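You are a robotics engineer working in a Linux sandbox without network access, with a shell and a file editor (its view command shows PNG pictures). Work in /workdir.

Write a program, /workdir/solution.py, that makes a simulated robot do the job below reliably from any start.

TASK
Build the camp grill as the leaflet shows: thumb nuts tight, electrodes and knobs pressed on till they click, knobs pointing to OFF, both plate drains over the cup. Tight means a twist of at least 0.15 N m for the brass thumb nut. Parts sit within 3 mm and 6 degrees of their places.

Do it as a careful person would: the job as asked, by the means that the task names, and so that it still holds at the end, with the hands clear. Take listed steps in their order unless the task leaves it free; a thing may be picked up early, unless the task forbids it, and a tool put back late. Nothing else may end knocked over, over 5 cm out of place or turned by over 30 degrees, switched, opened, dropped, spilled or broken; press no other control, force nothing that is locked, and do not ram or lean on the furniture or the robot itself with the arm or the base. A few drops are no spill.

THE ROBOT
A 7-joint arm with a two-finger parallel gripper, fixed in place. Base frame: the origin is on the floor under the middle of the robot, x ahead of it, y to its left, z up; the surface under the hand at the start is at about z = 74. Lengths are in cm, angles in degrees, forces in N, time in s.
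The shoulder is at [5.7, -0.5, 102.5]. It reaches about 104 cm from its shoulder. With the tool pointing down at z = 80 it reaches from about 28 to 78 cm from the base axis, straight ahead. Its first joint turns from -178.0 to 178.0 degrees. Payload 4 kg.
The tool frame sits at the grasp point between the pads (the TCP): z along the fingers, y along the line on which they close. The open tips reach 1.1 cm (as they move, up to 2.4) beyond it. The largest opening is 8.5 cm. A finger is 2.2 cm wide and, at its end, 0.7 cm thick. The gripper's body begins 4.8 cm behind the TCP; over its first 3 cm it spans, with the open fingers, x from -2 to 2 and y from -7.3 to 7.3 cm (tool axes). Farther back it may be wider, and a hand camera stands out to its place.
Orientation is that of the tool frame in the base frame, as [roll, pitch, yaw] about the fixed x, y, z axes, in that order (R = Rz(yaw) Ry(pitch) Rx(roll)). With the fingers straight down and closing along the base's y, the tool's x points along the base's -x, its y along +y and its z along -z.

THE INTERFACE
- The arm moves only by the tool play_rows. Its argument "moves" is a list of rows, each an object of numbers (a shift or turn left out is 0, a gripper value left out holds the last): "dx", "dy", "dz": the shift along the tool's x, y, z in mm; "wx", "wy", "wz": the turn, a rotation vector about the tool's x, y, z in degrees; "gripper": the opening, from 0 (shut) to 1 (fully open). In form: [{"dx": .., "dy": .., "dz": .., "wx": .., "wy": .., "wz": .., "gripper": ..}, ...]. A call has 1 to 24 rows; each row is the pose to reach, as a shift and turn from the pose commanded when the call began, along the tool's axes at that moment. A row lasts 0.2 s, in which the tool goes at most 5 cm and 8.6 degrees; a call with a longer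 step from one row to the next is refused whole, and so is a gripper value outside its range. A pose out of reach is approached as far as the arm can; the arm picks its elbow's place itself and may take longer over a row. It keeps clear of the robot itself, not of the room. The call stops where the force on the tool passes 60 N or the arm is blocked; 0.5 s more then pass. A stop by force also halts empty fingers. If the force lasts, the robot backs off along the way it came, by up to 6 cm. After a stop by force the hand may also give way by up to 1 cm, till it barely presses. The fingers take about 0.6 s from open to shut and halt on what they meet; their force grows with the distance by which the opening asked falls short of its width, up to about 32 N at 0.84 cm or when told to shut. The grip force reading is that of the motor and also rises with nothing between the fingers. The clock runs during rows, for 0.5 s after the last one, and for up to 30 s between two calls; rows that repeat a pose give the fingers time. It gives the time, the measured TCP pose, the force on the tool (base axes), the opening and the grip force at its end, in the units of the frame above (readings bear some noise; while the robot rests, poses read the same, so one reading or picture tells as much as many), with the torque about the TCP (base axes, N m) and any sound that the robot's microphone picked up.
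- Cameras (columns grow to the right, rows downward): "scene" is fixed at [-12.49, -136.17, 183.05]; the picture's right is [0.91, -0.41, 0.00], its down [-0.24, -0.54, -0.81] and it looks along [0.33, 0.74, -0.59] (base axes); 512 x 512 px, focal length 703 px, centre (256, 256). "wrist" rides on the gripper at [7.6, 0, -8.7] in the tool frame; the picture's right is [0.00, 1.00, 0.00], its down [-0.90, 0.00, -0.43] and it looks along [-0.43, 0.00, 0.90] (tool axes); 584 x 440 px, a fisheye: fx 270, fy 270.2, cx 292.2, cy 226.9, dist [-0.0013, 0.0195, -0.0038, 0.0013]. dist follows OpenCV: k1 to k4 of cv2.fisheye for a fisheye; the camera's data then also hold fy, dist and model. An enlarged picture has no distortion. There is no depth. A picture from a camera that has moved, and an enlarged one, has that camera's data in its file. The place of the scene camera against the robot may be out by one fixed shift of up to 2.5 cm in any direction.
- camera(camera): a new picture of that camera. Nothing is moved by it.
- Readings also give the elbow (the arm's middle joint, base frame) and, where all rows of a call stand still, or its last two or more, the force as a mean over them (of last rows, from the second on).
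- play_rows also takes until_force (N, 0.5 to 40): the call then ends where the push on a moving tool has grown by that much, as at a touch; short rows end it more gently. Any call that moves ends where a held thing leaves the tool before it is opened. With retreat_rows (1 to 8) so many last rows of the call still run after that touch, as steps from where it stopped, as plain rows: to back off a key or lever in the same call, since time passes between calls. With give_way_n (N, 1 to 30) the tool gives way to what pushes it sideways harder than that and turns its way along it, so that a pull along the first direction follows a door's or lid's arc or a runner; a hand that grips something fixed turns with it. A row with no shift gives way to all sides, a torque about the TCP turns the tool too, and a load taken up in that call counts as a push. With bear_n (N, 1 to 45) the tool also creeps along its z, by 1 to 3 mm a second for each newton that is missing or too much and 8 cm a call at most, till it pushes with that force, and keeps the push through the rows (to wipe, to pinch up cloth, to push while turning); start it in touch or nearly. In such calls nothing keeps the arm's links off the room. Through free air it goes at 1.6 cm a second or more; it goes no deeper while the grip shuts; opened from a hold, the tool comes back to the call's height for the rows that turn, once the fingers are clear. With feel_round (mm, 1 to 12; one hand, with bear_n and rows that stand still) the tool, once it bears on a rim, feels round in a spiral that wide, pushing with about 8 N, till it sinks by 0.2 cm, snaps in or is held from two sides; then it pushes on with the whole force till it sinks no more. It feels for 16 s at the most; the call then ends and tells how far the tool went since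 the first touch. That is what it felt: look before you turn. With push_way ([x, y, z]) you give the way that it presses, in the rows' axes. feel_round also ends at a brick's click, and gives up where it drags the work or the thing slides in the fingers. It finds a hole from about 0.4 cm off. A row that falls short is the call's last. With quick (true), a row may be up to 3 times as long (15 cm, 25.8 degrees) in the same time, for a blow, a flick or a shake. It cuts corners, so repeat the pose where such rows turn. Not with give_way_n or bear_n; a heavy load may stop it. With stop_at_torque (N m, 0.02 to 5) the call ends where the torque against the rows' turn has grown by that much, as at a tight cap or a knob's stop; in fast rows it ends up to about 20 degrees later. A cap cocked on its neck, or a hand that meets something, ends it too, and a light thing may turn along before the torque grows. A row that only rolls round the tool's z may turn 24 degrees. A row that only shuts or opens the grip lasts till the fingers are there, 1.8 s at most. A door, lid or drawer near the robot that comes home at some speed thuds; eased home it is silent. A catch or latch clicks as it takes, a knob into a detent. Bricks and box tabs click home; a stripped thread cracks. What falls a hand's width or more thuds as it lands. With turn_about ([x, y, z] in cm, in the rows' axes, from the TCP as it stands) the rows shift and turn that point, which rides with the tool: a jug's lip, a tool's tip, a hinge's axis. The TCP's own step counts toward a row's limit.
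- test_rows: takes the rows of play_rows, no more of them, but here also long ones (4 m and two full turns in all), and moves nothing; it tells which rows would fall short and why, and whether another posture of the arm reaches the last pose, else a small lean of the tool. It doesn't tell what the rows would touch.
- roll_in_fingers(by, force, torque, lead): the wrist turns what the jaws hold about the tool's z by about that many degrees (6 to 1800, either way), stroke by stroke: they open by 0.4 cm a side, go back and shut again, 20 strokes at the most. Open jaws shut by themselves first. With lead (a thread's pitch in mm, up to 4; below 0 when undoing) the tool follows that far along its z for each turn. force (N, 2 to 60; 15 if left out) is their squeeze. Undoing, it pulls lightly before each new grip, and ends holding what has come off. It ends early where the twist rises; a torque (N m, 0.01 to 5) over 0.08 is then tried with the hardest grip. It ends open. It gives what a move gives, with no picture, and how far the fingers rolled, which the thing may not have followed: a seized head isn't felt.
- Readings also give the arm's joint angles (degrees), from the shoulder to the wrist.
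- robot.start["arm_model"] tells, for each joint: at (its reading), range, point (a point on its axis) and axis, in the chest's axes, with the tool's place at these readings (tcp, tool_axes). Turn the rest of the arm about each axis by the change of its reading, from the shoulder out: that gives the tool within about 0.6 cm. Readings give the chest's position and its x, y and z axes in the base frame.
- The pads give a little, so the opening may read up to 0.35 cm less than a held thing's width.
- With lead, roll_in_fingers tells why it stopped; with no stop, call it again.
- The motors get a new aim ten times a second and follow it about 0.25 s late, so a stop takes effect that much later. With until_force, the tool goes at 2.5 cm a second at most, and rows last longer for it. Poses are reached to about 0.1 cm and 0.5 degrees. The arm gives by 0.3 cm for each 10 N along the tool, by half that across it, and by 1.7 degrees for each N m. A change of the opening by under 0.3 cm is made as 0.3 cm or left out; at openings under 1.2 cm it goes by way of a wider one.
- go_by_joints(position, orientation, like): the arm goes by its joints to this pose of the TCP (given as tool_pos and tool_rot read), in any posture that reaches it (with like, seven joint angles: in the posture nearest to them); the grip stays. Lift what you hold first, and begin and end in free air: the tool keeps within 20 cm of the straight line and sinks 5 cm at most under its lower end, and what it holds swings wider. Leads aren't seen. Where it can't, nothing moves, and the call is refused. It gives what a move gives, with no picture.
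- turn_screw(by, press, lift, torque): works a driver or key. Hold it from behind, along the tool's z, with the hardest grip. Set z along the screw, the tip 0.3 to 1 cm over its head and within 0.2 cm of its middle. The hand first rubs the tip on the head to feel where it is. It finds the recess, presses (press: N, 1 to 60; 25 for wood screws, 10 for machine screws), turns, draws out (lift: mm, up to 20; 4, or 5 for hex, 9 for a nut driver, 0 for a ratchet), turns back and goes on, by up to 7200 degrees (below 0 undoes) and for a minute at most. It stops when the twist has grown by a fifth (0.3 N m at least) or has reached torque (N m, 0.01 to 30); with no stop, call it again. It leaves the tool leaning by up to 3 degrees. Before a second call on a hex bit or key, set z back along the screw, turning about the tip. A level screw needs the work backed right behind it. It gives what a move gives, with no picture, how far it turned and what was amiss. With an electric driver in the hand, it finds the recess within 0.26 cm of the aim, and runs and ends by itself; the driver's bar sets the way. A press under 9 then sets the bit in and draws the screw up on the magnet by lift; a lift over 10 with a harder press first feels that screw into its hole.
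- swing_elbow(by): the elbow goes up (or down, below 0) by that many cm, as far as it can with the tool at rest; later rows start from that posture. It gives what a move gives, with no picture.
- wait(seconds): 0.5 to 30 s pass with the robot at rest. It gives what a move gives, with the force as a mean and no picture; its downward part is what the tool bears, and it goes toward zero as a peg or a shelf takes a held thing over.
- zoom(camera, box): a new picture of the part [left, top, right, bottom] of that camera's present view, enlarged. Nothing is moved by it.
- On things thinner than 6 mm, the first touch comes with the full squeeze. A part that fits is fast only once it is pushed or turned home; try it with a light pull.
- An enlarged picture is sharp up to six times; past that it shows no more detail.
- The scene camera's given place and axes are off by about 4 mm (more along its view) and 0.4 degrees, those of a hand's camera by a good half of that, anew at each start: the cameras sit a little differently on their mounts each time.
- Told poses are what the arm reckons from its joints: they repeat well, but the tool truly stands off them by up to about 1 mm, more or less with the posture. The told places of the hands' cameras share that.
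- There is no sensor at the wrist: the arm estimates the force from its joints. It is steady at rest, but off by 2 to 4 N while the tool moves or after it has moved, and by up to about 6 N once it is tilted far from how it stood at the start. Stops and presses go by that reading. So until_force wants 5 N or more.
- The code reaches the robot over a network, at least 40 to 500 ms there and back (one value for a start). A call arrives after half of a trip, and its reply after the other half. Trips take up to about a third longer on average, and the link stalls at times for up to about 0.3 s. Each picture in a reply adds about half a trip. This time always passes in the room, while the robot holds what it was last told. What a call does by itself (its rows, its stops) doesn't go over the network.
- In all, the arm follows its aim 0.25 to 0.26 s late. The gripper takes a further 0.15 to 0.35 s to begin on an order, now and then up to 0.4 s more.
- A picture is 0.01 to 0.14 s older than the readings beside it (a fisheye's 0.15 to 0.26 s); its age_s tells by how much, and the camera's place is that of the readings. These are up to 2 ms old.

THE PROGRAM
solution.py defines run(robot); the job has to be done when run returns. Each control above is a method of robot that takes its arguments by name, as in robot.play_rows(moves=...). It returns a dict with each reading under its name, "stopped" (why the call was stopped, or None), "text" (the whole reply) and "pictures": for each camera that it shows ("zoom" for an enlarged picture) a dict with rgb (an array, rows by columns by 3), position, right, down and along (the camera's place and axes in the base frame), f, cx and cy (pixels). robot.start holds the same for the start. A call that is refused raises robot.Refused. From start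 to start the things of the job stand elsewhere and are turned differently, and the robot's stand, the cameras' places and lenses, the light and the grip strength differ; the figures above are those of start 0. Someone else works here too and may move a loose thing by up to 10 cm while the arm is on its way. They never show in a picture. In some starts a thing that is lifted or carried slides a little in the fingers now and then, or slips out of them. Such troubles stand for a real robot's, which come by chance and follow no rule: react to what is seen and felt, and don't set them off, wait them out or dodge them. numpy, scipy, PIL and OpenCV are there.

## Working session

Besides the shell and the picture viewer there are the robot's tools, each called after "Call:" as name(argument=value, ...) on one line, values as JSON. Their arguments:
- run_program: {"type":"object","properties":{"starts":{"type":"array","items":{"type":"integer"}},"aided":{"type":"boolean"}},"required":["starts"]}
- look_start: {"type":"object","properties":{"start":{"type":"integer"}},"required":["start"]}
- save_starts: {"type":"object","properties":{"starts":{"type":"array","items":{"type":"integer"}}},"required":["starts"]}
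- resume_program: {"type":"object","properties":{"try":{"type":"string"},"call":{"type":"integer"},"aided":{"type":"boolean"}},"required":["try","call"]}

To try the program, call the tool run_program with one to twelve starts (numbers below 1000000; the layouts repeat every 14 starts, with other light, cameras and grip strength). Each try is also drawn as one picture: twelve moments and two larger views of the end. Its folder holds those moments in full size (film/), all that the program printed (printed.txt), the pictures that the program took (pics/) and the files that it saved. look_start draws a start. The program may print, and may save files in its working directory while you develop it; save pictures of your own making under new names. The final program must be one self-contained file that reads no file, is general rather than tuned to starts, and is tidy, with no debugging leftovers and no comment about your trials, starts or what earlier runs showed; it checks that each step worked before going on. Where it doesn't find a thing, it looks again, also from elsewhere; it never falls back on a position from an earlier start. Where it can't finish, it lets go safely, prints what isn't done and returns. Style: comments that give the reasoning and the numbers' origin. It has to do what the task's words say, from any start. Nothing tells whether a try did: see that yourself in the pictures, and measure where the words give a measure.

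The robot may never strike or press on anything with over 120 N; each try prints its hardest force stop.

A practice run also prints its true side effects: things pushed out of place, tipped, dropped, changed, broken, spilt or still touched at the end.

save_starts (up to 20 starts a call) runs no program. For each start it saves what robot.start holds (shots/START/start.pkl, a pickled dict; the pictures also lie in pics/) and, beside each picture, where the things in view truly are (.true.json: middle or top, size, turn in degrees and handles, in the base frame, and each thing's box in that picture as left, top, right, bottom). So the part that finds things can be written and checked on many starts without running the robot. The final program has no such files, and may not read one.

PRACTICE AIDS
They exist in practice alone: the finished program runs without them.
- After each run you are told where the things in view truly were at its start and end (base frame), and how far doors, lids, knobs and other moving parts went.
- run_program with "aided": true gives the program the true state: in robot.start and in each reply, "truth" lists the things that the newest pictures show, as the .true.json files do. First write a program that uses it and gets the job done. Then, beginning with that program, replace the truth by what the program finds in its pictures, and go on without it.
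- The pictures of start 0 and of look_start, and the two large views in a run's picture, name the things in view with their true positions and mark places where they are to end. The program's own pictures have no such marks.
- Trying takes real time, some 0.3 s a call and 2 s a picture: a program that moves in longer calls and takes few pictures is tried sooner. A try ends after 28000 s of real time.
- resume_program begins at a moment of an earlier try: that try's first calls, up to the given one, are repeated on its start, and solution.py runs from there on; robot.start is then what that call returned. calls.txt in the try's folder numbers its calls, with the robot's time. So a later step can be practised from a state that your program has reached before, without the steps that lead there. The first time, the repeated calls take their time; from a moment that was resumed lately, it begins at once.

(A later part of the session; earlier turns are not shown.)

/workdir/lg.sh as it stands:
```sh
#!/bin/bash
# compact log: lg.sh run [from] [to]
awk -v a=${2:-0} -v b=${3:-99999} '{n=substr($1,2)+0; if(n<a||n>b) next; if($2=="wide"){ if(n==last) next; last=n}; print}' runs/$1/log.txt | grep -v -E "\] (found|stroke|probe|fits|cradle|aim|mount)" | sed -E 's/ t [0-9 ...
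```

```bash
cd /workdir && cat src/f_plans.py src/e_world.py
```

```text
# ---------------------------------------------------------------- grasps, and the moves that take a thing to its place

class Grasp:
    """A tool pose in a thing's frame, on a part of it that is `width` across. `cost` ranks it among the others."""

    def __init__(self, point, camera_heading, lean, width, lowest, cost=0.0, rest=np.eye(4), final=True, roll=0.0, slack=0.9):
        # A lean turns the tool about the closing line, above 0 with the camera up. The pads' lowest corner comes down
        # to `lowest`, and the stretch of the pads that lies at the point's height is centred on the point.
        R = hand_down(camera_heading) @ rot(EY, lean)
        end, ahead = tip(width), towards(camera_heading)
        outline = np.array([(-1.1, 0, end - PAD_LENGTH), (-1.1, 0, end), (1.1, 0, end), (1.1, 0, end - PAD_LENGTH)]) @ R.T
        outline = np.linspace(outline, np.roll(outline, -1, axis=0), 80).reshape(-1, 3)
        lift = lowest - outline[:, 2].min()
        along = outline[np.abs(outline[:, 2] + lift - point[2]) < 0.03] @ ahead
        place = np.array([point[0], point[1], lift]) - (along.min() + along.max()) / 2 * ahead
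        self.pose = inv(rest) @ turned(pose(R, place), rot(ahead, roll), np.array(point))
        self.width, self.final, self.roll = width, final, abs(roll)
        self.gap = width + slack  # the opening on the way in and out
        self.cost = cost + abs(lean) / 10 + abs(roll) / 3


def plate_grasps(s):
    """A side wall is pinched down to the plate's floor, abreast of its weight. The inner one is free only for the first plate."""
    walls = [((-s * 7.4, 0.6, 1.9), 90, 0), ((s * 7.4, 0.6, 1.9), 90, 6)] + [((0, 9.35, 1.9), 0, 10)] * (s > 0)  # ribs run up to the back wall
    return [Grasp(point, way + turn, lean, 0.35, 1.1, cost + abs(lean) / 10)
            for point, way, cost in walls for turn in (0, 180) for lean in (0, 10, -10, 20, 30)]


def guard_grasps():
    return [Grasp((-lean / 15, 0, 7.0), 0, lean, 0.3, 6.0, abs(lean) / 30, slack=1.9) for lean in (0, 15, -15, 30, 40)]


# Grasps that are not `final` cannot set the part into the grill; they serve to fetch it from afar or to turn it.
GRASPS = {
    'burner': [Grasp((0, y, 0), way, lean, 1.8, lowest, cost + (y < -1) * 2 + (way < 0) * 2, roll=roll) for y in (-0.9, -3) for way in (90, -90)
               for lean in (0, -12, 12, -25, 25) for roll, lowest, cost in ((0, -0.65, 0), (0, -0.4, 1), (-6, -0.4, 1), (6, -0.4, 1))],
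    'nut': [Grasp((0, 0, 1.5), 0, 0, 2.15, 0.95)] + [Grasp((0, 0, 1.3), 0, lean, 2.15, 0.3, final=False) for lean in (-15, 15, 30, 42, 54)],
    # Lying, the electrode is taken from over its pin, so that the hand is still above it once it stands.
    'electrode': [Grasp((0, y, 0.65), -90 * np.sign(lean), lean, 1.3, 0.12, cost - abs(lean) / 10, LYING)
                  for lean, y, cost in ((-40, 1.2, 1), (-35, 1.25, 1.5), (50, 1.05, 1), (57, 1.05, 1.5))] +
                 [Grasp((0, 0.85, 0.65), way, lean, 1.3, 0.15, 0, LYING, False) for way in (90, -90) for lean in (0, -15, 15, 30, 42)] +
                 [Grasp((0, 0, 1.0), 0, lean, 1.3, 0.3) for lean in (0, 12, 24)] +
                 [Grasp((0, 0.85, 0.65), way, 0, 1.3, 0.35, 0, LYING, False, roll) for way in (90, -90) for roll in (-10, 10)],
    'tent': [Grasp((0, y, 0.7), 90, lean, 4.82, lowest, abs(y) / 2 + cost, slack=slack) for y in (0, -1.6, 1.6) for lean in (0, -12, 15, 30)
             for lowest, slack, cost in ((0.15, 1.0, 0), (0.4, 0.6, 4))],
    'knob': [Grasp((0, -0.1, 2.3), way, lean, 1.14, 1.78, final=abs(lean) < 20) for way in (90, -90) for lean in (0, 15, 30)] +
            [Grasp((0, 0, 0.6), way, lean, 3.82, 0.15, 2, final=False) for way in range(0, 360, 45) for lean in (0, 20, 35, 48)],
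    'cup': [Grasp((0, 0, 3.0), 90, lean, 5.6, 2.3) for lean in (0, 12)] +
           [Grasp((0, 0, 2.5), way, lean, width, 1.5, 1, final=False) for way, width in ((90, 5.6), (0, 3.8)) for lean in (0, 20, 35, 48)],
    'flat plate': plate_grasps(1), 'ribbed plate': plate_grasps(-1),
    'back guard': guard_grasps(), 'side guard': guard_grasps(),
    # One of the rack's outer cheeks, with the pads' tips stopping short of the guard behind it.
    'rack': [Grasp((x, y, 1.4), 90, lean, 1.6, 0.15) for x in (-4, 4) for lean, y in ((30, -5.15), (42, -5.3))],
}
# How many turns about its own z leave a thing the same.
TWINS = {'nut': 6, 'electrode': 24, 'tent': 2, 'cup': 2, 'back guard': 2, 'side guard': 2, 'rack': 2}
HOVER = 7.0
RUN_UP = 4.0  # the fingers come at a fallen part along their own length, from this far

# One pick and place. `base` is the box or the wooden block where the part ends up in one of them, and None on the table.
Move = collections.namedtuple('Move', 'grasp start end base')


def backed(tool):
    return shifted(tool, -RUN_UP * tool[:3, 2])


def effort(model, relief, tool, opening):
    """What it costs to have the hand at a pose, for being near things or near the joints' limits; infinite where it cannot be."""
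    ease = min(model.ease(tool), model.ease(shifted(tool, HOVER * EZ)))
    room = relief.room(tool, opening) if ease > 0 else None
    return np.inf if room is None else 4 * (0.8 - room) + max(0, 25 - ease) / 6 + abs(model.polar(tool)[5]) / 300


def holds(model, relief, kind, place, final=False, fallen=False):
    """For each grasp that works on a thing at this place: its cost there, and the twin of the pose that goes with it."""
    count, found = TWINS.get(kind, 1), {}
    # A guard has 4 degrees of play in its rack and its clips; leaning it by 3 lets the arm reach 2 cm further.
    place, leans = (upright(place), (0, -3, 3)) if kind in GUARDS and angle(place[:3, 2], EZ) < 8 else (place, (0,))
    twins = [(place @ pose(rot(EZ, 360 * k / count) @ rot(EX, lean)), abs(lean)) for k in range(count) for lean in leans]
    for index, grasp in enumerate(GRASPS[kind]):
        for T, extra in twins if grasp.final or not final else ():
            tool = T @ grasp.pose
            roll = abs(angle(tool[:3, 1], EZ) - 90)
            if tool[2, 2] < 0.1 and relief.room(backed(tool), grasp.gap) is not None if fallen else roll < grasp.roll + 7.5 and tool[2, 2] < -0.5:
                cost = grasp.cost / 2 + extra + effort(model, relief, tool, grasp.gap) + fallen * roll / 15
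                if cost < found.get(index, (np.inf,))[0]:
                    found[index] = cost, T
    return found


def bare_spots(world, model, relief, thing):
    """Four places in easy reach with room for the fingers, preferably where the table was seen to be free of unlisted things."""
    reach, spots = np.linalg.norm((world.bare - model.column)[:, :2], axis=1), []
    disc = np.concatenate([circle(0, 0, 0.1, r) for r in np.arange(0, min(thing.shape.radius, 3.5) + 3, 1.5)])
    for spot in world.bare[np.argsort(np.abs(reach - 56) + 0.15 * np.linalg.norm(world.bare - thing.middle, axis=1) + 10 * ~world.plain)]:
        if len(spots) < 4 and all(np.linalg.norm(spot - other) > 9 for other in spots) and relief.above(spot + disc, 1.6) > 0:
            spots.append(spot)
    return spots


def fits_in(relief, kind, T, margin=0.8):
    return relief.above(apply(T, thing_cloud(kind)), margin) > -0.2


def resting_places(world, model, relief, thing):
    """Where a thing may be set down on its way, to be taken afresh: on the table, or an electrode in the block."""
    rest = LYING if thing.kind == 'electrode' else flat_pose(0, 0, -thing.shape.corners[:, 2].min())
    spots = [] if thing.kind in GUARDS else bare_spots(world, model, relief, thing)
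    places = [flat_pose(*spot, heading(spot - model.column) + yaw) @ rest for spot in spots for yaw in range(0, 360, 45)]
    # Slanting pads reach a little below the electrode's shoulder, so it is left to sink the last bit by itself.
    holes = [(stand.pose @ flat_pose(x, 0, BLOCK_TOP + 0.5), stand) for stand in world.all('block') for x in (-BLOCK_HOLE_X, BLOCK_HOLE_X)]
    return [(T, None) for T in places if fits_in(relief, thing.kind, T, 1.6)] + \
        [(T, stand) for T, stand in holes if thing.kind == 'electrode' and relief.above(T[None, :3, 3], 0.4) > 0]


def plan(world, model, thing, goal):
    """The cheapest chain of moves that brings a thing to its goal, as (cost, moves); each move costs 6 by itself."""
    relief = world.relief(thing)
    here, there = holds(model, relief, thing.kind, thing.pose, fallen=thing.fallen), holds(model, relief, thing.kind, goal, True)

    def joined(so_far, taken, set_down, base):
        cost, i = min(((taken[i][0] + set_down[i][0] + 6, i) for i in taken if i in set_down), default=(np.inf, None))
        return so_far[0] + cost, [] if i is None else so_far[1] + [Move(GRASPS[thing.kind][i], taken[i][1], set_down[i][1], base)]

    def cheapest(chains):
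        return min(chains, key=lambda chain: chain[0])

    best = joined((0, []), here, there, world.box)
    if best[0] > 13 and here and there:
        stops = [(holds(model, relief, thing.kind, T), base) for T, base in resting_places(world, model, relief, thing)]
        once = [joined((0, []), here, *stop) for stop in stops]
        twice = [cheapest(joined(chain, before[0], *stop) for chain, before in zip(once, stops)) for stop in stops]
        best = cheapest([best] + [joined(chain, stop[0], there, world.box) for chain, stop in zip(once + twice, stops * 2)])
    return best if np.isfinite(best[0]) else (np.inf, [])


def pair_up(world, model, places):
    """Pairs the loose parts of a step with its open places, as (cost, part, index of the place); 99 stands for no way."""
    loose = world.loose(dict(places))
    costs = {(thing, i): min(99, plan(world, model, thing, world.box.pose @ T)[0])
             for thing in loose for i, (kind, T) in enumerate(places) if thing.kind == kind}
    pairings = [[(costs.get((thing, i), 999), thing, i) for i, thing in enumerate(order)] for order in itertools.permutations(loose, len(places))]
    return sorted(min(pairings, key=lambda pairs: sum(pair[0] for pair in pairs)), key=lambda pair: pair[0])


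def nearer_place(world, model, rack, guards):
    """The shortest clear slide of the rack after which the hand reaches all of its guards, as a move."""
    relief = world.relief(rack, *guards)
    here = holds(model, relief, 'rack', rack.pose)
    points = np.concatenate([apply(thing.pose, thing_cloud(thing.kind)) for thing in [rack] + guards]) + 0.1 * EZ
    home = heading(model.column - rack.middle)
    slides = itertools.product(range(6, 27, 2), range(-75, 76, 15), range(-45, 46, 15))
    for far, way, turn in sorted(slides, key=lambda x: x[0] + abs(x[2]) / 4 + abs(x[1]) / 50):
        T = shifted(turned(rack.pose, rot(EZ, turn), rack.middle), far * towards(home + way))
        if all(any(model.ease(shifted(T @ inv(rack.pose) @ upright(guard.pose) @ half @ grasp.pose, HOVER * EZ)) > 0
                   for grasp in GRASPS[guard.kind][:3] for half in HALF_TURNS) for guard in guards[::-1]) and \
                all(relief.above(apply(between(rack.pose, T, t) @ inv(rack.pose), points), 1.6) > 0 for t in np.linspace(0.3, 1, 8)):
            there = holds(model, relief, 'rack', T)
            for i in sorted(here, key=lambda i: here[i][0]):
                if i in there:
                    return Move(GRASPS['rack'][i], here[i][1], T @ inv(rack.pose) @ here[i][1], None)
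    raise Trouble('the rack cannot be brought into reach')


# The leaflet's steps 2 to 9: the parts of each, with their poses in the box's frame.
STEPS = {
    'burners on their studs': [('burner', flat_pose(s * BURNER_X, STUD_Y - TAB_HOLE_Y, BURNER_Z)) for s in (-1, 1)],
    'thumb nuts tight': [('nut', flat_pose(s * BURNER_X, STUD_Y, BURNER_Z + 0.2)) for s in (-1, 1)],
    'electrodes clicked in': [('electrode', flat_pose(s * SOCKET_X, SOCKET_Y, SOCKET_TOP)) for s in (-1, 1)],
    'heat tents on their saddles': [('tent', flat_pose(s * BURNER_X, 0.11, SADDLE_TOP)) for s in (-1, 1)],
    'knobs clicked on at OFF': [('knob', flat_pose(s * STEM_X, STEM_Y, DECK_TOP + 0.53)) for s in (-1, 1)],
    'drip cup in its recess': [('cup', flat_pose(0, RECESS_Y, RECESS_FLOOR))],
    'plates draining over the cup': [(kind, flat_pose(s * 7.7, 2.08, RIM_TOP - 0.8)) for kind, s in (('flat plate', -1), ('ribbed plate', 1))],
    'wind guards in their clips': [('back guard', flat_pose(0, BACK_SLOT_Y, CLIP_FLOOR))] +
                                  [('side guard', flat_pose(s * SIDE_SLOT_X, SIDE_SLOT_Y, CLIP_FLOOR, 90)) for s in (-1, 1)],
}


# ---------------------------------------------------------------- what stands where, and what the hand may touch

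def cloud(shape, spacing):
    """Points all over a shape, from the lines between the corners of each solid."""
    points = []
    for solid in shape.solids:
        corners = solid.corners[::1 + len(solid.corners) // 40]
        shares = np.linspace(0, 1, int(2 * solid.radius / spacing) + 2)[:, None, None, None]
        points.append((corners[:, None] * shares + corners[None] * (1 - shares)).reshape(-1, 3))
    points = np.concatenate(points)
    cells, first = np.unique(np.floor(points / spacing), axis=0, return_index=True)
    return np.r_[points[first], shape.corners]


@functools.lru_cache(64)
def finger_cloud(opening):
    return cloud(Shape(hand_shape(opening).solids[1:], (), 5.0), 0.45)


@functools.lru_cache(16)
def thing_cloud(kind):
    return cloud(SHAPES[kind], 1.5)


WRIST_CLOUD = cloud(WRIST, 1.5)


class Relief:
    """The height of everything on the table, as maps in which the things are grown sideways by a few margins."""
    CELL, LOW, SIZE = 0.2, np.array([-60.0, -120.0]), (950, 1200)
    MARGINS = (0.8, 0.4, 0.0)

    def __init__(self, things, edge):
        self.level = level = edge[2, 3]
        heights = np.full(self.SIZE, level, np.float32)
        # In front of the table there is open air, but for the robot's stand, whose corners are 22 cm from its middle.
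        air = apply(edge, [(-68, 0, 0), (68, 0, 0), (68, -45, 0), (-68, -45, 0)])
        cv2.fillConvexPoly(heights, np.int32(self.cells(air)[:, ::-1]), level - 20)
        cv2.circle(heights, self.cells(np.zeros(2))[::-1].tolist(), round(28 / self.CELL), level, -1)
        for thing in things:
            for solid in thing.shape.solids:
                cells = (apply(thing.pose, solid.corners)[:, :2] - self.LOW) / self.CELL
                (i0, j0), (i1, j1) = np.clip([cells.min(0), cells.max(0) + 2], 0, self.SIZE).astype(int)
                normals = solid.planes[:, :3] @ thing.pose[:3, :3].T
                room = (normals @ thing.pose[:3, 3] - solid.planes[:, 3] + 0.03
                        - (self.LOW + self.CELL * np.mgrid[i0:i1, j0:j1].transpose(1, 2, 0)) @ normals[:, :2].T)
                slope = np.where(np.abs(normals[:, 2]) < 1e-4, 1e-4, normals[:, 2])
                top, bottom = (room / slope)[..., slope > 0].min(-1), (room / slope)[..., slope < 0].max(-1)
                heights[i0:i1, j0:j1] = np.maximum(heights[i0:i1, j0:j1], np.where(top > bottom, top, 0))
        self.maps = {margin: cv2.dilate(heights, cv2.getStructuringElement(cv2.MORPH_ELLIPSE, (2 * round(margin / self.CELL) + 1,) * 2))
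                     for margin in (*self.MARGINS, 1.6)}

    def cells(self, points):
        return np.clip(np.rint((points[..., :2] - self.LOW) / self.CELL), 0, np.subtract(self.SIZE, 1)).astype(int)

    def under(self, points, margin):
        cells = self.cells(points)
        return self.maps[margin][cells[..., 0], cells[..., 1]]

    def above(self, points, margin):
        """How far the lowest of these points is above what lies under it."""
        return float((points[:, 2] - self.under(points, margin)).min(initial=99))

    def room(self, T, opening):
        """The margin that the fingers have round them at this pose, or None where the hand would touch."""
        wrist = apply(T, WRIST_CLOUD)
        # The low wooden stands, up to 2 cm high, may be missing from the maps.
        if self.above(wrist[wrist[:, 2] < self.level + 2], 0.8) > 5 and self.above(wrist, 0.8) > 0.2:
            fingers = apply(T, finger_cloud(round(opening, 1)))
            return next((margin for margin in self.MARGINS if self.above(fingers, margin) > -0.02), None)


# What is on the table besides the box, the large things first: they are found most surely, and hide the others.
KIT = {'leaflet': 1, 'flat plate': 1, 'ribbed plate': 1, 'back guard': 1, 'side guard': 2, 'tent': 2, 'knob': 2, 'burner': 2, 'cup': 1,
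       'block': 1, 'nut': 2, 'electrode': 2, 'cradle': 1}
GUARDS = ('back guard', 'side guard')
# Under these scores, about a third of what the thing itself gets, a find is taken for clutter.
LIKELY = collections.defaultdict(lambda: 0.18, {'full rack': 0.06, 'side guard': 0.25, 'back guard': 0.25, 'knob': 0.1, 'cup': 0.08, 'nut': 0.12,
                                                'electrode': 0.06, 'cradle': 0.016})


class World:
    def __init__(self, box, wood, overview):
        self.box, self.level, self.wood = box, box.pose[2, 3], wood
        self.things = [box]
        self.misses = []  # places where a part was thought to be and was not
        self.lost = {}  # for each kind, where one of it was last known to be
        self.table = overview.table(box.middle)
        overview.keep_to(self.table)
        self.bare, self.plain = overview.bare_places()
        # The middle of the table's edge on the robot's side, with y inward.
        near_side = min((self.table + np.roll(self.table, 1, axis=0)) / 2, key=np.linalg.norm)
        self.edge = flat_pose(*near_side, self.level, heading(self.table.mean(0) - near_side) - 90)
        self.edge = fit(SHAPES['table edge'], self.edge, overview.pictures, in_axes(self.edge, [(0, 0.4, 0, 0, 0, 0), (0, 0, 0, 0, 0, 0.4)]))[0]

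    def all(self, kind):
        return [thing for thing in self.things if thing.kind == kind]

    def loose(self, kinds):
        return [thing for thing in self.things if thing.kind in kinds and not thing.placed]

    def lacks(self, kind):
        return KIT[kind] - len(self.all(kind))

    def doubt(self, thing):
        return sum(np.linalg.norm(thing.middle - miss) < 1.5 for miss in self.misses)

    def lose(self, thing):
        self.things.remove(thing)
        self.lost[thing.kind] = thing.middle

    def racked(self):
        return [guard for guard in self.loose(GUARDS) for rack in self.all('rack')
                if angle(guard.pose[:3, 2], EZ) < 10 and np.linalg.norm((guard.pose - rack.pose)[:3, 3]) < 5]

    def riders(self, base):
        return self.racked() if base.kind == 'rack' else [thing for thing in self.things if thing.placed and base is self.box]

    def assembly(self, base):
        """The box with all that is fitted to it, as one thing; in the end little of the box itself is left to see."""
        whole = Thing(base.kind, base.pose)
        whole.parts = self.riders(base) + [base]
        if whole.parts[1:]:
            whole.shape = Shape([Solid(apply(inv(base.pose) @ part.pose, solid.rings), solid.drawn)
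                                 for part in whole.parts for solid in part.shape.solids], (), 0.25)
        return whole

    def shift(self, base, T):
        """Moves the box with what is fitted to it, or the rack with its guards."""
        for thing in self.riders(base) + [base]:
            thing.pose = T @ inv(base.pose) @ thing.pose

    def on_table(self, points, margin):
        """Which points lie over the table, were it larger by a margin."""
        sides = self.table[[1, 3]] - self.table[0]
        return (np.abs((points[..., :2] - self.table.mean(0)) @ unit(sides).T) < np.linalg.norm(sides, axis=1) / 2 + margin).all(-1)

    def relief(self, *without):
        return Relief([thing for thing in self.things if thing not in without], self.edge)

    def take_stock(self, overview):
        """Adds to the list those of the missing things that an overview shows."""
        overview.keep_to(self.table)
        for thing in self.things:
            if thing.kind not in ('rack', 'cradle'):
                overview.remove(thing)
        for kind in filter(self.lacks, KIT):
            look = 'plate' if 'plate' in kind else 'full rack' if kind == 'back guard' and self.lacks('side guard') == 2 else kind
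            found = recognise(overview, look, (2 if look == 'plate' else self.lacks(kind)) + bool(self.misses))
            for score, thing in sorted(((score * 0.6 ** self.doubt(thing), thing) for score, thing in found), key=lambda x: -x[0]):
                log('found', thing.kind, thing.pose[:2, 3], heading(thing.pose[:3, 0]), score)
                if score > LIKELY[look] and self.lacks(kind if look == 'full rack' else thing.kind):
                    overview.remove(thing)
                    if look == 'full rack':
                        self.things = [t for t in self.things if t.kind != 'rack'] + [Thing(part, thing.pose @ T) for part, T in IN_RACK]
                    else:
                        self.things.append(thing)


def lowered(path, relief, points, load):
    """The same way, no higher than need be, lest a slip end in a long fall. 4 cm still clears any loose part that is not on the maps."""
    heights = np.array([T[2, 3] for T in path])
    spare = [0] + [min(relief.above(apply(T, points), 1.6) - 1.7, apply(T, load)[:, 2].min() - relief.level - 4) for T in path[1:-1]] + [0]
    steps = np.arange(len(path))
    needed = (heights - spare - 0.8 * np.abs(steps[:, None] - steps)).max(1)  # with ramps up to what is high
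    return [shifted(T, by * EZ) for T, by in zip(path, np.minimum(needed - heights, 0))]


def route(model, relief, start, goal, opening, load):
    """Finely spaced poses from start to goal: up, round the robot and down, as low and as direct as is clear.

    load holds the points of a carried thing in the tool frame.
    """
    a, b = model.polar(start), model.polar(goal)
    points = np.r_[WRIST_CLOUD, finger_cloud(round(opening, 1))[::6], load]
    # Near its ends the way may be as tight as the ends themselves are.
    ends = [(T, min(1.5, relief.above(apply(T, points), 1.6)) - 0.1) for T in (start, goal)]
    far = max(a[1], b[1])
    radii = [far] + [r for r in (far - 3, 64, 52, 42) if 40 < r < far]
    for rise, radius in sorted(itertools.product((0, 1.5, 3, 6, 10, 15, 22), radii), key=lambda x: x[0] + (far - x[1]) / 2):
        tops = [np.r_[v[0], min(v[1], radius), max(a[2], b[2]) + rise, v[3:]] for v in (a, b)]
        for top in tops:
            top[3:5] *= 1 if radius > min(60, far - 1) else 0.4
        stops = [a, *tops, b]
        path = [start] + [model.from_polar(u + (v - u) * t) for u, v in zip(stops, stops[1:])
                          for t in np.linspace(0, 1, int(np.abs((v - u) / [2, 1.5, 1.5, 3, 3, 6]).max()) + 2)[1:]]
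        path = lowered(path, relief, points, load) if len(load) else path
        least = min(0, model.ease(start), model.ease(goal)) - 1
        if all(model.ease(T) > least and relief.above(apply(T, points), 1.6) >
               min([1.5] + [gap for end, gap in ends if np.linalg.norm((T - end)[:2, 3]) < 1]) for T in path):
            return path
    raise Trouble('there is no clear way')
```

```bash
cd /workdir && ls runs/035_start40 | tail -40; W=170 ./lg.sh 035_start40 1 10000 | grep -n -i -E "rack|slid|TROUBLE|down" | tail -50
```

```text
o0500_4_backguard.jpg
o0500_5_backguard.jpg
o0504_1_sideguard.jpg
o0504_2_sideguard.jpg
o0512_1_sideguard.jpg
o0512_2_sideguard.jpg
o0512_3_x.jpg
o0512_4_x.jpg
o0512_5_box.jpg
o0521_1_x.jpg
o0521_2_x.jpg
o0521_3_box.jpg
o0521_4_sideguard.jpg
o0521_5_sideguard.jpg
o0526_1_sideguard.jpg
o0526_2_sideguard.jpg
o0536_1_sideguard.jpg
o0536_2_sideguard.jpg
o0536_3_x.jpg
o0536_4_x.jpg
o0536_5_box.jpg
o0546_1_x.jpg
o0546_2_x.jpg
o0546_3_box.jpg
o0546_4_sideguard.jpg
o0546_5_sideguard.jpg
o0548_1_rack.jpg
o0555_1_rack.jpg
o0563_1_rack.jpg
o0571_1_rack.jpg
o0579_1_rack.jpg
o0587_1_rack.jpg
o0597_1_rack.jpg
o0605_1_rack.jpg
o0614_1_rack.jpg
o0623_1_rack.jpg
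pics
printed.txt
replies.txt
solution.py
31:[148] down 0.02 (0.09 -0.01 0.02)
39:[219] down 0.01 (0.04 -0.01 0.01)
44:[235] down 0.03 (0.07 -0.01 0.03)
53:[255] down -0.04 (0.03 0.03 -0.04)
58:[272] down -0.03 (0.04 -0.01 -0.03)
67:[292] down 0.05 (0.03 0.05 0.05)
76:[310] down -0.04 (0.04 -0.0 -0.04)
85:[328] down -0.01 (-0.02 -0.0 -0.01)
94:[346] down 0.0 (-0.01 -0.03 0.0)
105:[373] down -0.03 (0.04 0.05 -0.03)
117:[394] down -0.05 (-0.02 -0.01 -0.05)
126:[413] down -0.01 (-0.09 0.04 -0.01)
136:[433] down -0.12 (0.0 -0.03 -0.12)
146:[453] down -0.01 (0.08 0.01 -0.01)
154:[470] inspect rack (0.24 -0.26 0.0) (0.0 0.0 -0.3) 0.42
155:[473] down -0.03 (-0.02 0.04 0.03)
157:[475] slid -0.0 z 76.96 F (-0.9 0.9 0.0) w 1.6  
160:[484] down -0.01 (0.02 0.02 -0.01)
169:[506] down -0.05 (-0.01 -0.01 -0.05)
178:[528] down 0.02 (-0.05 -0.02 0.02)
185:[548] inspect rack (-0.15 -0.1 0.0) (0.0 0.0 1.59) 0.60
186:[551] down 2.75 (-0.24 -0.63 2.75)
187:[551] TROUBLE the fingers met something on their way to the rack z 79.57 F (-0.4 1.4 0.7) w 2.48  S
188:[555] inspect rack (0.03 -0.0 0.0) (0.0 0.0 0.07) 0.64
189:[559] down 2.48 (-0.29 -0.6 2.48)
190:[559] TROUBLE the fingers met something on their way to the rack z 79.3 F (-1.7 1.4 1.5) w 2.48  S
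191:[563] inspect rack (-0.05 0.02 0.0) (0.0 0.0 -0.0) 0.62
192:[567] down 2.09 (-0.38 -0.48 2.09)
193:[567] TROUBLE the fingers met something on their way to the rack z 78.91 F (-2.8 3.5 1.7) w 2.48  S
194:[571] inspect rack (-0.0 -0.04 0.0) (0.0 0.0 0.02) 0.63
195:[575] down 2.41 (-0.36 -0.49 2.41)
196:[575] TROUBLE the fingers met something on their way to the rack z 79.23 F (-2.1 2.4 0.7) w 2.45  S
197:[579] inspect rack (-0.01 -0.01 0.0) (0.0 0.0 -0.03) 0.61
198:[583] down 2.32 (-0.26 -0.5 2.32)
199:[583] TROUBLE the fingers met something on their way to the rack z 79.14 F (-1.1 4.4 1.1) w 2.52  S
200:[587] inspect rack (-0.02 0.03 0.0) (0.0 0.0 -0.0) 0.62
201:[593] down 2.18 (-0.32 -0.51 2.17)
202:[593] TROUBLE the fingers met something on their way to the rack z 78.99 F (-0.7 3.2 1.3) w 2.48  S
203:[597] inspect rack (0.03 -0.0 0.0) (0.0 0.0 0.0) 0.63
204:[601] down 2.27 (-0.35 -0.58 2.27)
205:[601] TROUBLE the fingers met something on their way to the rack z 79.09 F (-1.7 4.4 -0.1) w 2.48  S
206:[605] inspect rack (-0.01 -0.02 0.0) (0.0 0.0 0.03) 0.64
207:[610] down 2.34 (-0.28 -0.53 2.33)
208:[610] TROUBLE the fingers met something on their way to the rack z 79.15 F (-0.1 4.3 2.2) w 2.45  S
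209:[614] inspect rack (-0.02 0.02 0.0) (0.0 0.0 0.01) 0.61
210:[619] down 2.25 (-0.32 -0.52 2.25)
211:[619] TROUBLE the fingers met something on their way to the rack z 79.07 F (-0.2 5.0 0.9) w 2.52  S
212:[623] inspect rack (0.05 -0.0 0.0) (0.0 0.0 0.01) 0.63
213:[627] down 2.46 (-0.28 -0.6 2.46)
214:[627] TROUBLE the fingers met something on their way to the rack z 79.28 F (-1.5 3.6 1.3) w 2.48  S
```

```bash
cd /workdir && grep -n -A12 -E "^\[?(549|550|551)\]?" runs/035_start40/replies.txt | head -80; ls runs/035_start40/film; sed -n 1,176p src/c_arm.py
```

```text
470:[549] play_rows 2 {} 1136.40 (42.86 48.40 83.88) (179.60 -30.20 67.80) F (-0.90 1.20 -0.20) T (-0.15 0.08 -0.11) w 2.48 J (36 41 -18 102 9 10 12) ()
471:[550] play_rows 16 {'until_force': 6.0} 1139.30 (42.89 48.50 79.67) (179.70 -29.60 67.70) F (0.70 1.00 0.40) T (-0.10 0.41 0.09) w 2.48 J (37 45 -16 103 10 5 12) (stopped in row 12: the force on the tool changed by as much as was asked; the commanded pose now lies on the r)
472:[551] play_rows 15 {'until_force': 6.0} 1140.70 (42.94 48.50 79.57) (179.70 -29.20 67.50) F (-0.40 1.40 0.70) T (-0.25 0.32 0.02) w 2.48 J (38 45 -15 102 10 6 12) (stopped in row 4: the force on the tool changed by as much as was asked; the commanded pose now lies on the ro)
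473-[552] play_rows 1 {} 1141.80 (42.93 48.50 79.64) (179.80 -29.80 67.60) F (0.40 3.50 0.40) T (-0.37 0.35 0.00) w 3.37 J (37 45 -16 103 10 5 12) ()
474-[553] play_rows 7 {} 1144.30 (42.99 48.46 86.58) (-180.00 -30.10 67.60) F (0.00 0.60 -2.40) T (0.00 0.16 -0.06) w 3.37 J (34 38 -20 100 9 15 12) ()
475-[554] play_rows 4 {} 1145.70 (43.21 49.11 83.77) (-180.00 -30.10 67.60) F (0.30 -0.60 1.00) T (-0.10 0.32 0.07) w 8.52 J (36 42 -18 100 10 11 12) ()
476-[556] play_rows 2 {} 1147.40 (42.85 48.34 83.83) (-179.90 -30.20 67.60) F (1.00 1.70 -0.20) T (-0.25 0.42 0.06) w 2.48 J (35 41 -19 102 10 10 12) ()
477-[557] play_rows 16 {'until_force': 6.0} 1150.30 (42.94 48.45 79.81) (179.80 -29.70 67.70) F (-0.90 4.00 0.40) T (-0.53 0.20 -0.11) w 2.48 J (37 45 -16 103 10 5 12) (stopped in row 12: the force on the tool changed by as much as was asked; the commanded pose now lies on the r)
478-[558] play_rows 15 {'until_force': 6.0} 1152.10 (42.91 48.52 79.34) (179.60 -29.10 67.60) F (-1.20 2.80 1.50) T (-0.41 0.15 -0.10) w 2.48 J (38 46 -15 102 10 6 12) (stopped in row 6: the force on the tool changed by as much as was asked; the commanded pose now lies on the ro)
479-[559] play_rows 13 {'until_force': 6.0} 1153.50 (42.93 48.52 79.30) (179.30 -29.00 67.70) F (-1.70 1.40 1.50) T (-0.31 0.15 -0.08) w 2.48 J (39 46 -15 102 10 6 12) (stopped in row 4: the force on the tool changed by as much as was asked; the commanded pose now lies on the ro)
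480-[560] play_rows 1 {} 1154.60 (42.92 48.53 79.38) (179.80 -29.40 67.70) F (-2.30 3.40 0.80) T (-0.41 -0.06 -0.21) w 3.37 J (38 46 -16 102 10 5 12) ()
481-[561] play_rows 7 {} 1157.00 (43.01 48.58 86.31) (179.90 -29.50 67.60) F (-0.20 0.70 0.10) T (-0.22 0.18 -0.09) w 3.37 J (35 38 -20 100 9 15 12) ()
482-[562] play_rows 4 {} 1158.40 (43.22 49.13 83.74) (179.90 -29.40 68.10) F (-0.50 0.90 1.60) T (-0.30 0.13 0.12) w 8.52 J (36 42 -18 100 10 12 12) ()
483-[564] play_rows 2 {} 1160.10 (42.87 48.43 83.83) (-179.90 -29.90 67.60) F (-0.20 0.20 1.40) T (-0.21 0.27 0.07) w 2.48 J (35 41 -19 102 10 11 12) ()
484-[565] play_rows 16 {'until_force': 6.0} 1163.40 (42.87 48.65 79.15) (179.50 -29.20 67.70) F (0.70 1.80 1.60) T (-0.45 0.28 -0.01) w 2.48 J (38 46 -15 102 10 5 12) (stopped in row 14: the force on the tool changed by as much as was asked; the commanded pose now lies on the r)
00_0s.png
01_42s.png
02_95s.png
03_137s.png
04_196s.png
05_276s.png
06_439s.png
07_613s.png
08_797s.png
09_933s.png
10_1094s.png
11_1266s.png


# ---------------------------------------------------------------- the arm

class Trouble(Exception):
    """A step did not work out; the caller may look again and retry."""


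class Kinematics:
    """The arm as two links in an upright plane with the elbow up, used to plan only poses that it can take."""

    def __init__(self, start):
        model = start['arm_model']
        chest = pose(np.array(start['chest axes']).T, start['chest position'])
        points, axes = apply(chest, model['point']), unit(np.array(model['axis']) @ chest[:3, :3].T)
        self.limits = np.array(model['range'])
        self.column = points[0] * [1, 1, 0]
        self.shoulder = self.column + points[1, 2] * EZ
        self.upper, self.fore = abs((points[3] - points[1]) @ axes[2]), abs((points[5] - points[3]) @ axes[4])
        self.hand = abs((apply(chest, model['tcp']) - points[5]) @ axes[6])

    def polar(self, T):
        """A tool pose as bearing, radius and height about the first joint, lean (2) and the camera's heading.

        Straight lines in these numbers go round the robot and never cross the last joint's end stop.
        """
        bearing = heading(T[:3, 3] - self.column)
        R = rot(EZ, -bearing) @ T[:3, :3]
        lean = align(-EZ, R[:, 2])
        radius = np.linalg.norm((T[:3, 3] - self.column)[:2])
        return np.array([bearing, radius, T[2, 3], *rotvec(lean)[:2], heading(lean.T @ R[:, 0])])

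    def from_polar(self, v):
        lean = Rotation.from_rotvec([v[3], v[4], 0], degrees=True).as_matrix()
        return pose(rot(EZ, v[0]) @ lean @ hand_down(v[5]), self.column + v[1] * towards(v[0]) + v[2] * EZ)

    def joints(self, T):
        """The joint angles for a tool pose, or None where the wrist is out of the links' reach."""
        wrist = T[:3, 3] - self.hand * T[:3, 2] - self.shoulder
        span = np.linalg.norm(wrist)
        if not abs(self.upper - self.fore) < span < self.upper + self.fore:
            return None
        elbow = np.degrees(np.arccos((span ** 2 - self.upper ** 2 - self.fore ** 2) / (2 * self.upper * self.fore)))
        shoulder = angle(wrist, EZ) - np.degrees(np.arccos((span ** 2 + self.upper ** 2 - self.fore ** 2) / (2 * self.upper * span)))
        R = (rot(EZ, heading(wrist)) @ rot(EY, shoulder + elbow)).T @ T[:3, :3]
        return np.array([heading(wrist), shoulder, 0, elbow, -heading(R[:, 2]), angle(R[:, 2], EZ), heading(R[2])])

    def ease(self, T):
        """How many degrees the tightest joint has left; the elbow should also stay bent by 15 degrees, and ahead of the shoulder."""
        joints = self.joints(T)
        if joints is None:
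            return -99.0
        turn = self.polar(T)[5]
        joints[6] = turn + wrap(joints[6] - turn)
        # The arm may hold its elbow out sideways, which takes up some of the last joint's range.
        return min(np.min([joints - self.limits[:, 0], self.limits[:, 1] - joints] - 8 * np.eye(7)[6]),
                   joints[1], joints[3] - 15, 100 - abs(joints[4]), 176 - abs(turn))


class Arm:
    """Moves and pictures in terms of the pads' true pose, which is the told one times a fixed offset."""

    def __init__(self, robot):
        self.robot = robot
        self.model = Kinematics(robot.start)
        self.offset, self.mount = np.eye(4), np.eye(4)
        self.holding = 0.0  # the width of what is held
        self.clicked = False
        self.read(robot.start)
        self.lens = Picture(robot.start['pictures']['wrist'])
        self.camera = inv(self.told) @ self.lens.told

    def read(self, reply, aim=None):
        self.reply = reply
        self.told = pose(Rotation.from_euler('xyz', reply['tool_rot'], degrees=True).as_matrix(), reply['tool_pos'])
        self.width = reply['grip_width']
        self.clicked |= any(line.startswith('heard') and ('snap' in line or 'click' in line) for line in reply['text'].splitlines())
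        # Rows count from the pose last commanded, which differs from the one read while something pushes on the hand.
        self.aim = self.pose if aim is None else aim

    @property
    def pose(self):
        return self.told @ self.offset

    def play(self, poses, opening=None, **options):
        moves = []
        for T in poses:
            step = self.offset @ inv(self.aim) @ T @ inv(self.offset)
            moves.append(dict(zip(('dx', 'dy', 'dz', 'wx', 'wy', 'wz'), np.r_[10 * step[:3, 3], rotvec(step)].round(4).tolist())))
            if opening is not None:
                moves[-1]['gripper'] = float(np.clip(opening / FULL_OPENING, 0, 1))
        reply = self.robot.play_rows(moves=moves, **options)
        self.read(reply, None if reply['stopped'] or 'out of reach' in reply['text'] or 'bear_n' in options else poses[-1])
        if self.holding and ('left the tool' in reply['text'] or self.width < 0.4 * self.holding):
            self.holding = 0.0
            raise Trouble('it slipped out of the fingers')
        return reply

    def follow(self, path, speed=1.0, opening=None, strict=True):
        """Goes through free air along finely spaced poses, gathering and losing speed over three rows."""
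        # A row may be 5 cm and 8.6 degrees long; a tenth is kept in hand for the arm's own errors.
        rows = np.cumsum([0] + [max(np.linalg.norm((b - a)[:3, 3]) / 4.5, np.linalg.norm(rotvec(inv(a) @ b)) / 7.6) / speed + 1e-6
                                for a, b in zip(path, path[1:])])
        cuts = np.linspace(0, rows[-1], int(rows[-1] // 17) + 2)
        for start, end in zip(cuts, cuts[1:]):
            count = next(n for n in range(1, 99) if sum(min(1, (i + 1) / 3, (n - i) / 3) for i in range(n)) >= end - start)
            steps = np.cumsum([min(1, (i + 1) / 3, (count - i) / 3) for i in range(count)])
            places = np.interp(start + steps / steps[-1] * (end - start), rows, np.arange(len(path)))
            poses = [between(path[int(x)], path[min(int(x) + 1, len(path) - 1)], x % 1) for x in places]
            reply = self.play(poses + poses[-1:] * int(end == rows[-1]), opening)
            if reply['stopped'] or (strict and 'out of reach' in reply['text']):
                raise Trouble(f"the arm was stopped on its way: {reply['stopped'] or 'out of reach'}")
        # The joints stick and slip by some 0.4 mm about the command, anew in each move, so only a share of a small error lasts.
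        self.aim = between(self.aim, self.pose, 0.4 if near(self.aim, self.pose, 0.25, 1) else 1)

    def go(self, T, speed=1.0, strict=True):
        self.follow([between(self.aim, T, t) for t in np.linspace(0, 1, 25)], speed, strict=strict)

    def push(self, T, force, pace):
        """Goes straight on, by `pace` cm a row, till the push has grown by `force`."""
        start = self.aim
        count = int(np.clip(max(np.linalg.norm((T - start)[:3, 3]) / pace, np.linalg.norm(rotvec(inv(start) @ T)) / 6) + 1, 1, 23))
        stopped = self.play([between(start, T, (i + 1) / count) for i in range(count)], until_force=force)['stopped']
        if stopped:  # the command then lies on the line, as far along as the tool got
            way = (T - start)[:3, 3]
            self.aim = between(start, T, (self.pose - start)[:3, 3] @ way / (way @ way + 1e-4))
        return stopped

    def touch(self, T, force=6.0, pace=0.45):
        """Goes straight on till something is in the way; returns by how many cm it fell short.

        The force reading wanders by 4 N, so a stop counts only if a second push gets no further.
        """
        way, short = unit((T - self.pose)[:3, 3]), np.inf
        while True:
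            stopped = self.push(T, force, pace)
            before, short = short, float((T - self.pose)[:3, 3] @ way)
            if not stopped or short < 0.12 or before - short < 0.12:
                return short
            pace = min(pace, 0.2)

    def drag(self, path):
        """Bears down with 7 N and draws the hand along a level path; sideways it gives way well before the box would slide, at 15 N."""
        path, places = [shifted(T, (self.aim - path[0])[:3, 3]) for T in path], np.linspace(0, len(path) - 1.001, 21)
        self.play(path[:1] * 2 + [between(*path[int(x):int(x) + 2], x % 1) for x in places],
                  bear_n=7, give_way_n=9, push_way=(-self.aim[2, :3]).tolist())

    def grip(self, opening):
        self.holding = 0.0
        self.play([self.aim], opening)

    def raise_elbow(self):
        """The arm lets its elbow drift sideways as the hand rolls; upright, it has the reach that was planned for."""
        if abs(self.reply['joint angles'][2]) > 25:
            self.read(self.robot.swing_elbow(by=30))

    def reset(self, T):
        """Goes to a pose by the joints, which brings the elbow back into the upright plane."""
        told = T @ inv(self.offset)
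        self.read(self.robot.go_by_joints(position=told[:3, 3].tolist(), like=self.model.joints(told).tolist(),
                                          orientation=Rotation.from_matrix(told[:3, :3]).as_euler('xyz', degrees=True).tolist()))

    def look(self, points=None):
        """A wrist picture, enlarged round these points if there are any."""
        if points is None:
            data = self.robot.camera(camera='wrist')['pictures']['wrist']
        else:
            self.lens.told, self.lens.mount = self.told @ self.camera, self.mount
            pixels, size = self.lens.pixel(points), np.array(self.lens.rgb.shape[1::-1])
            low, high = (np.clip(x, 0.12 * size, 0.88 * size) for x in (pixels.min(0), pixels.max(0)))
            half = np.maximum((high - low) / 2 + 6, size / 12)  # more than six times shows no more detail
            box = np.r_[np.maximum((low + high) / 2 - half, 0), np.minimum((low + high) / 2 + half, size)]
            data = self.robot.zoom(camera='wrist', box=box.tolist())['pictures']['zoom']
        picture = Picture(data, self.mount)
        picture.blockers = [(hand_shape(round(self.width, 1)), self.pose, 0.08)]
        return picture
```

View /workdir/runs/035_start40/o0548_1_rack.jpg

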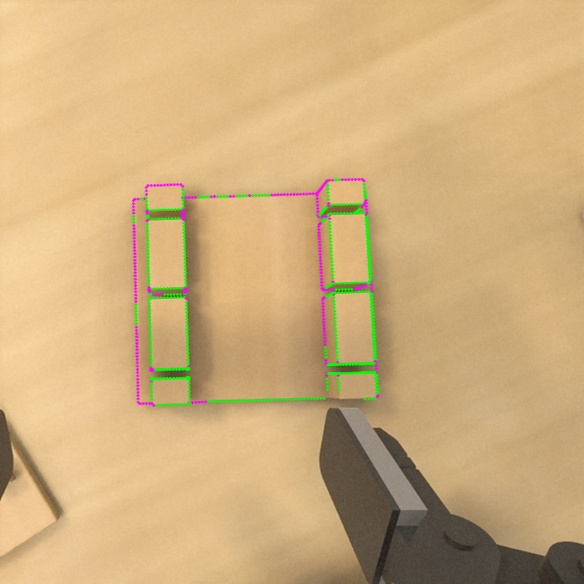

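```bash
cd /workdir && python3 -c "
from PIL import Image
im=Image.open('runs/035_start40/film/11_1266s.png'); print(im.size)
"; ls runs/035_start40/*.png runs/*.png 2>/dev/null | tail -5
```

```text
(640, 400)
runs/035_start40/film.png
```

View /workdir/runs/035_start40/film/11_1266s.png

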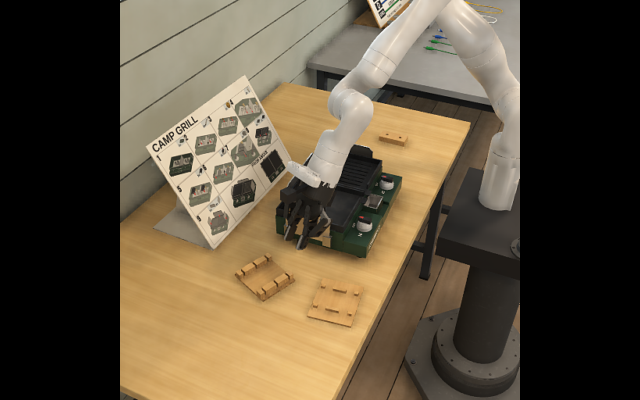

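```bash
cd /workdir && cat tw.py tplan.py; grep -n "rack" src/b_shapes.py src/d_finder.py; sed -n 465,476p runs/035_start40/replies.txt | cut -c1-200; grep -n -E "found|mount" runs/035_start40/log.txt | cut -c1-160
```

```text
from tright import *
def world_L(L):
    W=pickle.load(open(f'/workdir/W{L}.pkl','rb'))
    for t in W.things: t.shape=SHAPES[t.kind]; t.parts=[t]; t.fallen=False; t.mishaps=0
    return W,model_of(L)
from dev import *
import time
def world(L):
    W=pickle.load(open(f'W{L}.pkl','rb'))
    for t in W.things: t.shape=SHAPES[t.kind]
    return W
if __name__=='__main__':
  for L in map(int,sys.argv[1:]):
    R,start=rec(L); K=Kinematics(start); W=world(L); t0=time.time(); B=W.box.pose; print(L,end=' ')
    for name,places in STEPS.items():
        places=list(places)
        if 'guards' in name:
            gs=W.loose(GUARDS); rack=W.all('rack')[0]
            if pair_up(W,K,places)[-1][0]>=99:
                try:
                    m=nearer_place(W,K,rack,gs); D=m.end@inv(m.start); print('RACK',(m.end-m.start)[:2,3],round(heading(D[:3,0])),end=' ')
                    for t in gs+[rack]: t.pose=D@t.pose
                except Trouble as e: print('[',e,']',end='')
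        while places:
            ps=pair_up(W,K,places); _,t,i=ps[-1] if 'flat plate' in dict(places) and ps[-1][0]<99 else ps[0]; c,ch=plan(W,K,t,B@places[i][1])
            print(f'{t.kind[:3]} {c:.0f}:'+'>'.join(str(GRASPS[t.kind].index(m.grasp)) for m in ch) if ch else f'[{t.kind} FAIL here={len(holds(K,W.relief(t),t.kind,t.pose))}]',end=' ')
            t.pose=B@places.pop(i)[1]; t.placed=True
    print(round(time.time()-t0),flush=True)
src/b_shapes.py:97:def rack_solids():
src/b_shapes.py:115:    'rack': Shape(rack_solids(), (), 0.15),
src/b_shapes.py:116:    'full rack': Shape(rack_solids() + [guard_sheet(half, i * RACK_PITCH, RACK_FLOOR) for i, half in ((-1, 8.9), (0, 5.8), (1, 5.8))], (), 0.25),
src/d_finder.py:98:    'full rack': (8.55, 0.25, 2, [('shine', rails(4.3, 0)), ('shine', rails(4.3, RACK_PITCH)), ('shine', rails(7.2, -RACK_PITCH)),
src/d_finder.py:240:IN_RACK = [('rack', np.eye(4))] + [(kind, flat_pose(0, i * RACK_PITCH, RACK_FLOOR))
src/d_finder.py:246:    'full rack': [('full rack', turn) for turn in HALF_TURNS],
src/d_finder.py:254:VAGUE = {'box': (0.8, 3), 'leaflet': (1.5, 2), 'plate': (0.6, 3), 'burner': (0.7, 2), 'full rack': (0.7, 2), 'nut': (0.3, 12),
[541] play_rows 1 {} 1123.90 (47.63 7.69 86.61) (179.70 14.80 2.40) F (-1.80 0.50 -0.10) T (-0.10 -0.14 0.07) w 2.19 J (10 37 1 91 -2 67 -5) ()
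[542] play_rows 6 {} 1126.10 (47.70 7.68 90.64) (179.70 14.80 2.40) F (-0.40 1.50 -3.50) T (-0.25 0.15 0.07) w 2.19 J (10 34 1 88 -2 72 -6) ()
[543] play_rows 2 {} 1127.90 (47.69 7.68 90.63) (179.70 14.80 2.40) F (-0.10 1.50 -3.40) T (-0.24 0.20 0.07) w 8.52 J (10 34 1 88 -2 72 -6) ()
[545] play_rows 5 {} 1129.70 (48.04 0.68 90.60) (179.80 14.80 2.40) F (0.40 2.10 -2.20) T (-0.39 0.25 0.13) w 8.52 J (3 34 2 89 -1 72 2) ()
[547] play_rows 16 {} 1134.60 (43.29 49.45 83.81) (-179.90 -29.80 66.00) F (-0.30 0.30 0.10) T (-0.10 0.16 0.05) w 8.52 J (38 41 -17 100 9 12 10) ()
[549] play_rows 2 {} 1136.40 (42.86 48.40 83.88) (179.60 -30.20 67.80) F (-0.90 1.20 -0.20) T (-0.15 0.08 -0.11) w 2.48 J (36 41 -18 102 9 10 12) ()
[550] play_rows 16 {'until_force': 6.0} 1139.30 (42.89 48.50 79.67) (179.70 -29.60 67.70) F (0.70 1.00 0.40) T (-0.10 0.41 0.09) w 2.48 J (37 45 -16 103 10 5 12) (stopped in row 12: the force on the t
[551] play_rows 15 {'until_force': 6.0} 1140.70 (42.94 48.50 79.57) (179.70 -29.20 67.50) F (-0.40 1.40 0.70) T (-0.25 0.32 0.02) w 2.48 J (38 45 -15 102 10 6 12) (stopped in row 4: the force on the t
[552] play_rows 1 {} 1141.80 (42.93 48.50 79.64) (179.80 -29.80 67.60) F (0.40 3.50 0.40) T (-0.37 0.35 0.00) w 3.37 J (37 45 -16 103 10 5 12) ()
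[553] play_rows 7 {} 1144.30 (42.99 48.46 86.58) (-180.00 -30.10 67.60) F (0.00 0.60 -2.40) T (0.00 0.16 -0.06) w 3.37 J (34 38 -20 100 9 15 12) ()
[554] play_rows 4 {} 1145.70 (43.21 49.11 83.77) (-180.00 -30.10 67.60) F (0.30 -0.60 1.00) T (-0.10 0.32 0.07) w 8.52 J (36 42 -18 100 10 11 12) ()
[556] play_rows 2 {} 1147.40 (42.85 48.34 83.83) (-179.90 -30.20 67.60) F (1.00 1.70 -0.20) T (-0.25 0.42 0.06) w 2.48 J (35 41 -19 102 10 10 12) ()
1:[27] mount (0.16 0.19 -0.18) (-0.19 0.10 0.03) pads (-0.05 0.09 0.00) 0.76 box (42.48 23.40 73.97) -87.24
2:[27] found leaflet (64.84 29.52) -91.18 0.48
3:[27] found ribbed plate (48.18 -3.83) -88.13 0.60
4:[27] found flat plate (49.46 53.78) -91.98 0.56
5:[27] found full rack (49.69 73.17) -23.87 0.23
6:[27] found tent (30.30 -16.86) 33.31 0.64
7:[27] found tent (30.25 1.13) 94.30 0.52
8:[27] found knob (43.40 -29.59) -108.86 0.41
9:[27] found knob (33.59 -28.27) 14.45 0.36
10:[27] found burner (25.22 27.78) -3.62 0.36
11:[27] found burner (28.67 50.73) -172.38 0.33
12:[27] found cup (32.85 65.75) 103.57 0.19
13:[27] found block (42.00 -17.58) -179.68 0.46
14:[27] found nut (59.35 -14.85) -0.83 0.38
15:[27] found nut (63.79 -0.79) 23.63 0.34
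16:[27] found electrode (33.85 -8.51) 65.56 0.27
17:[27] found electrode (71.73 -19.52) 177.27 0.15
18:[27] found cradle (30.70 52.73) -171.69 0.03
```

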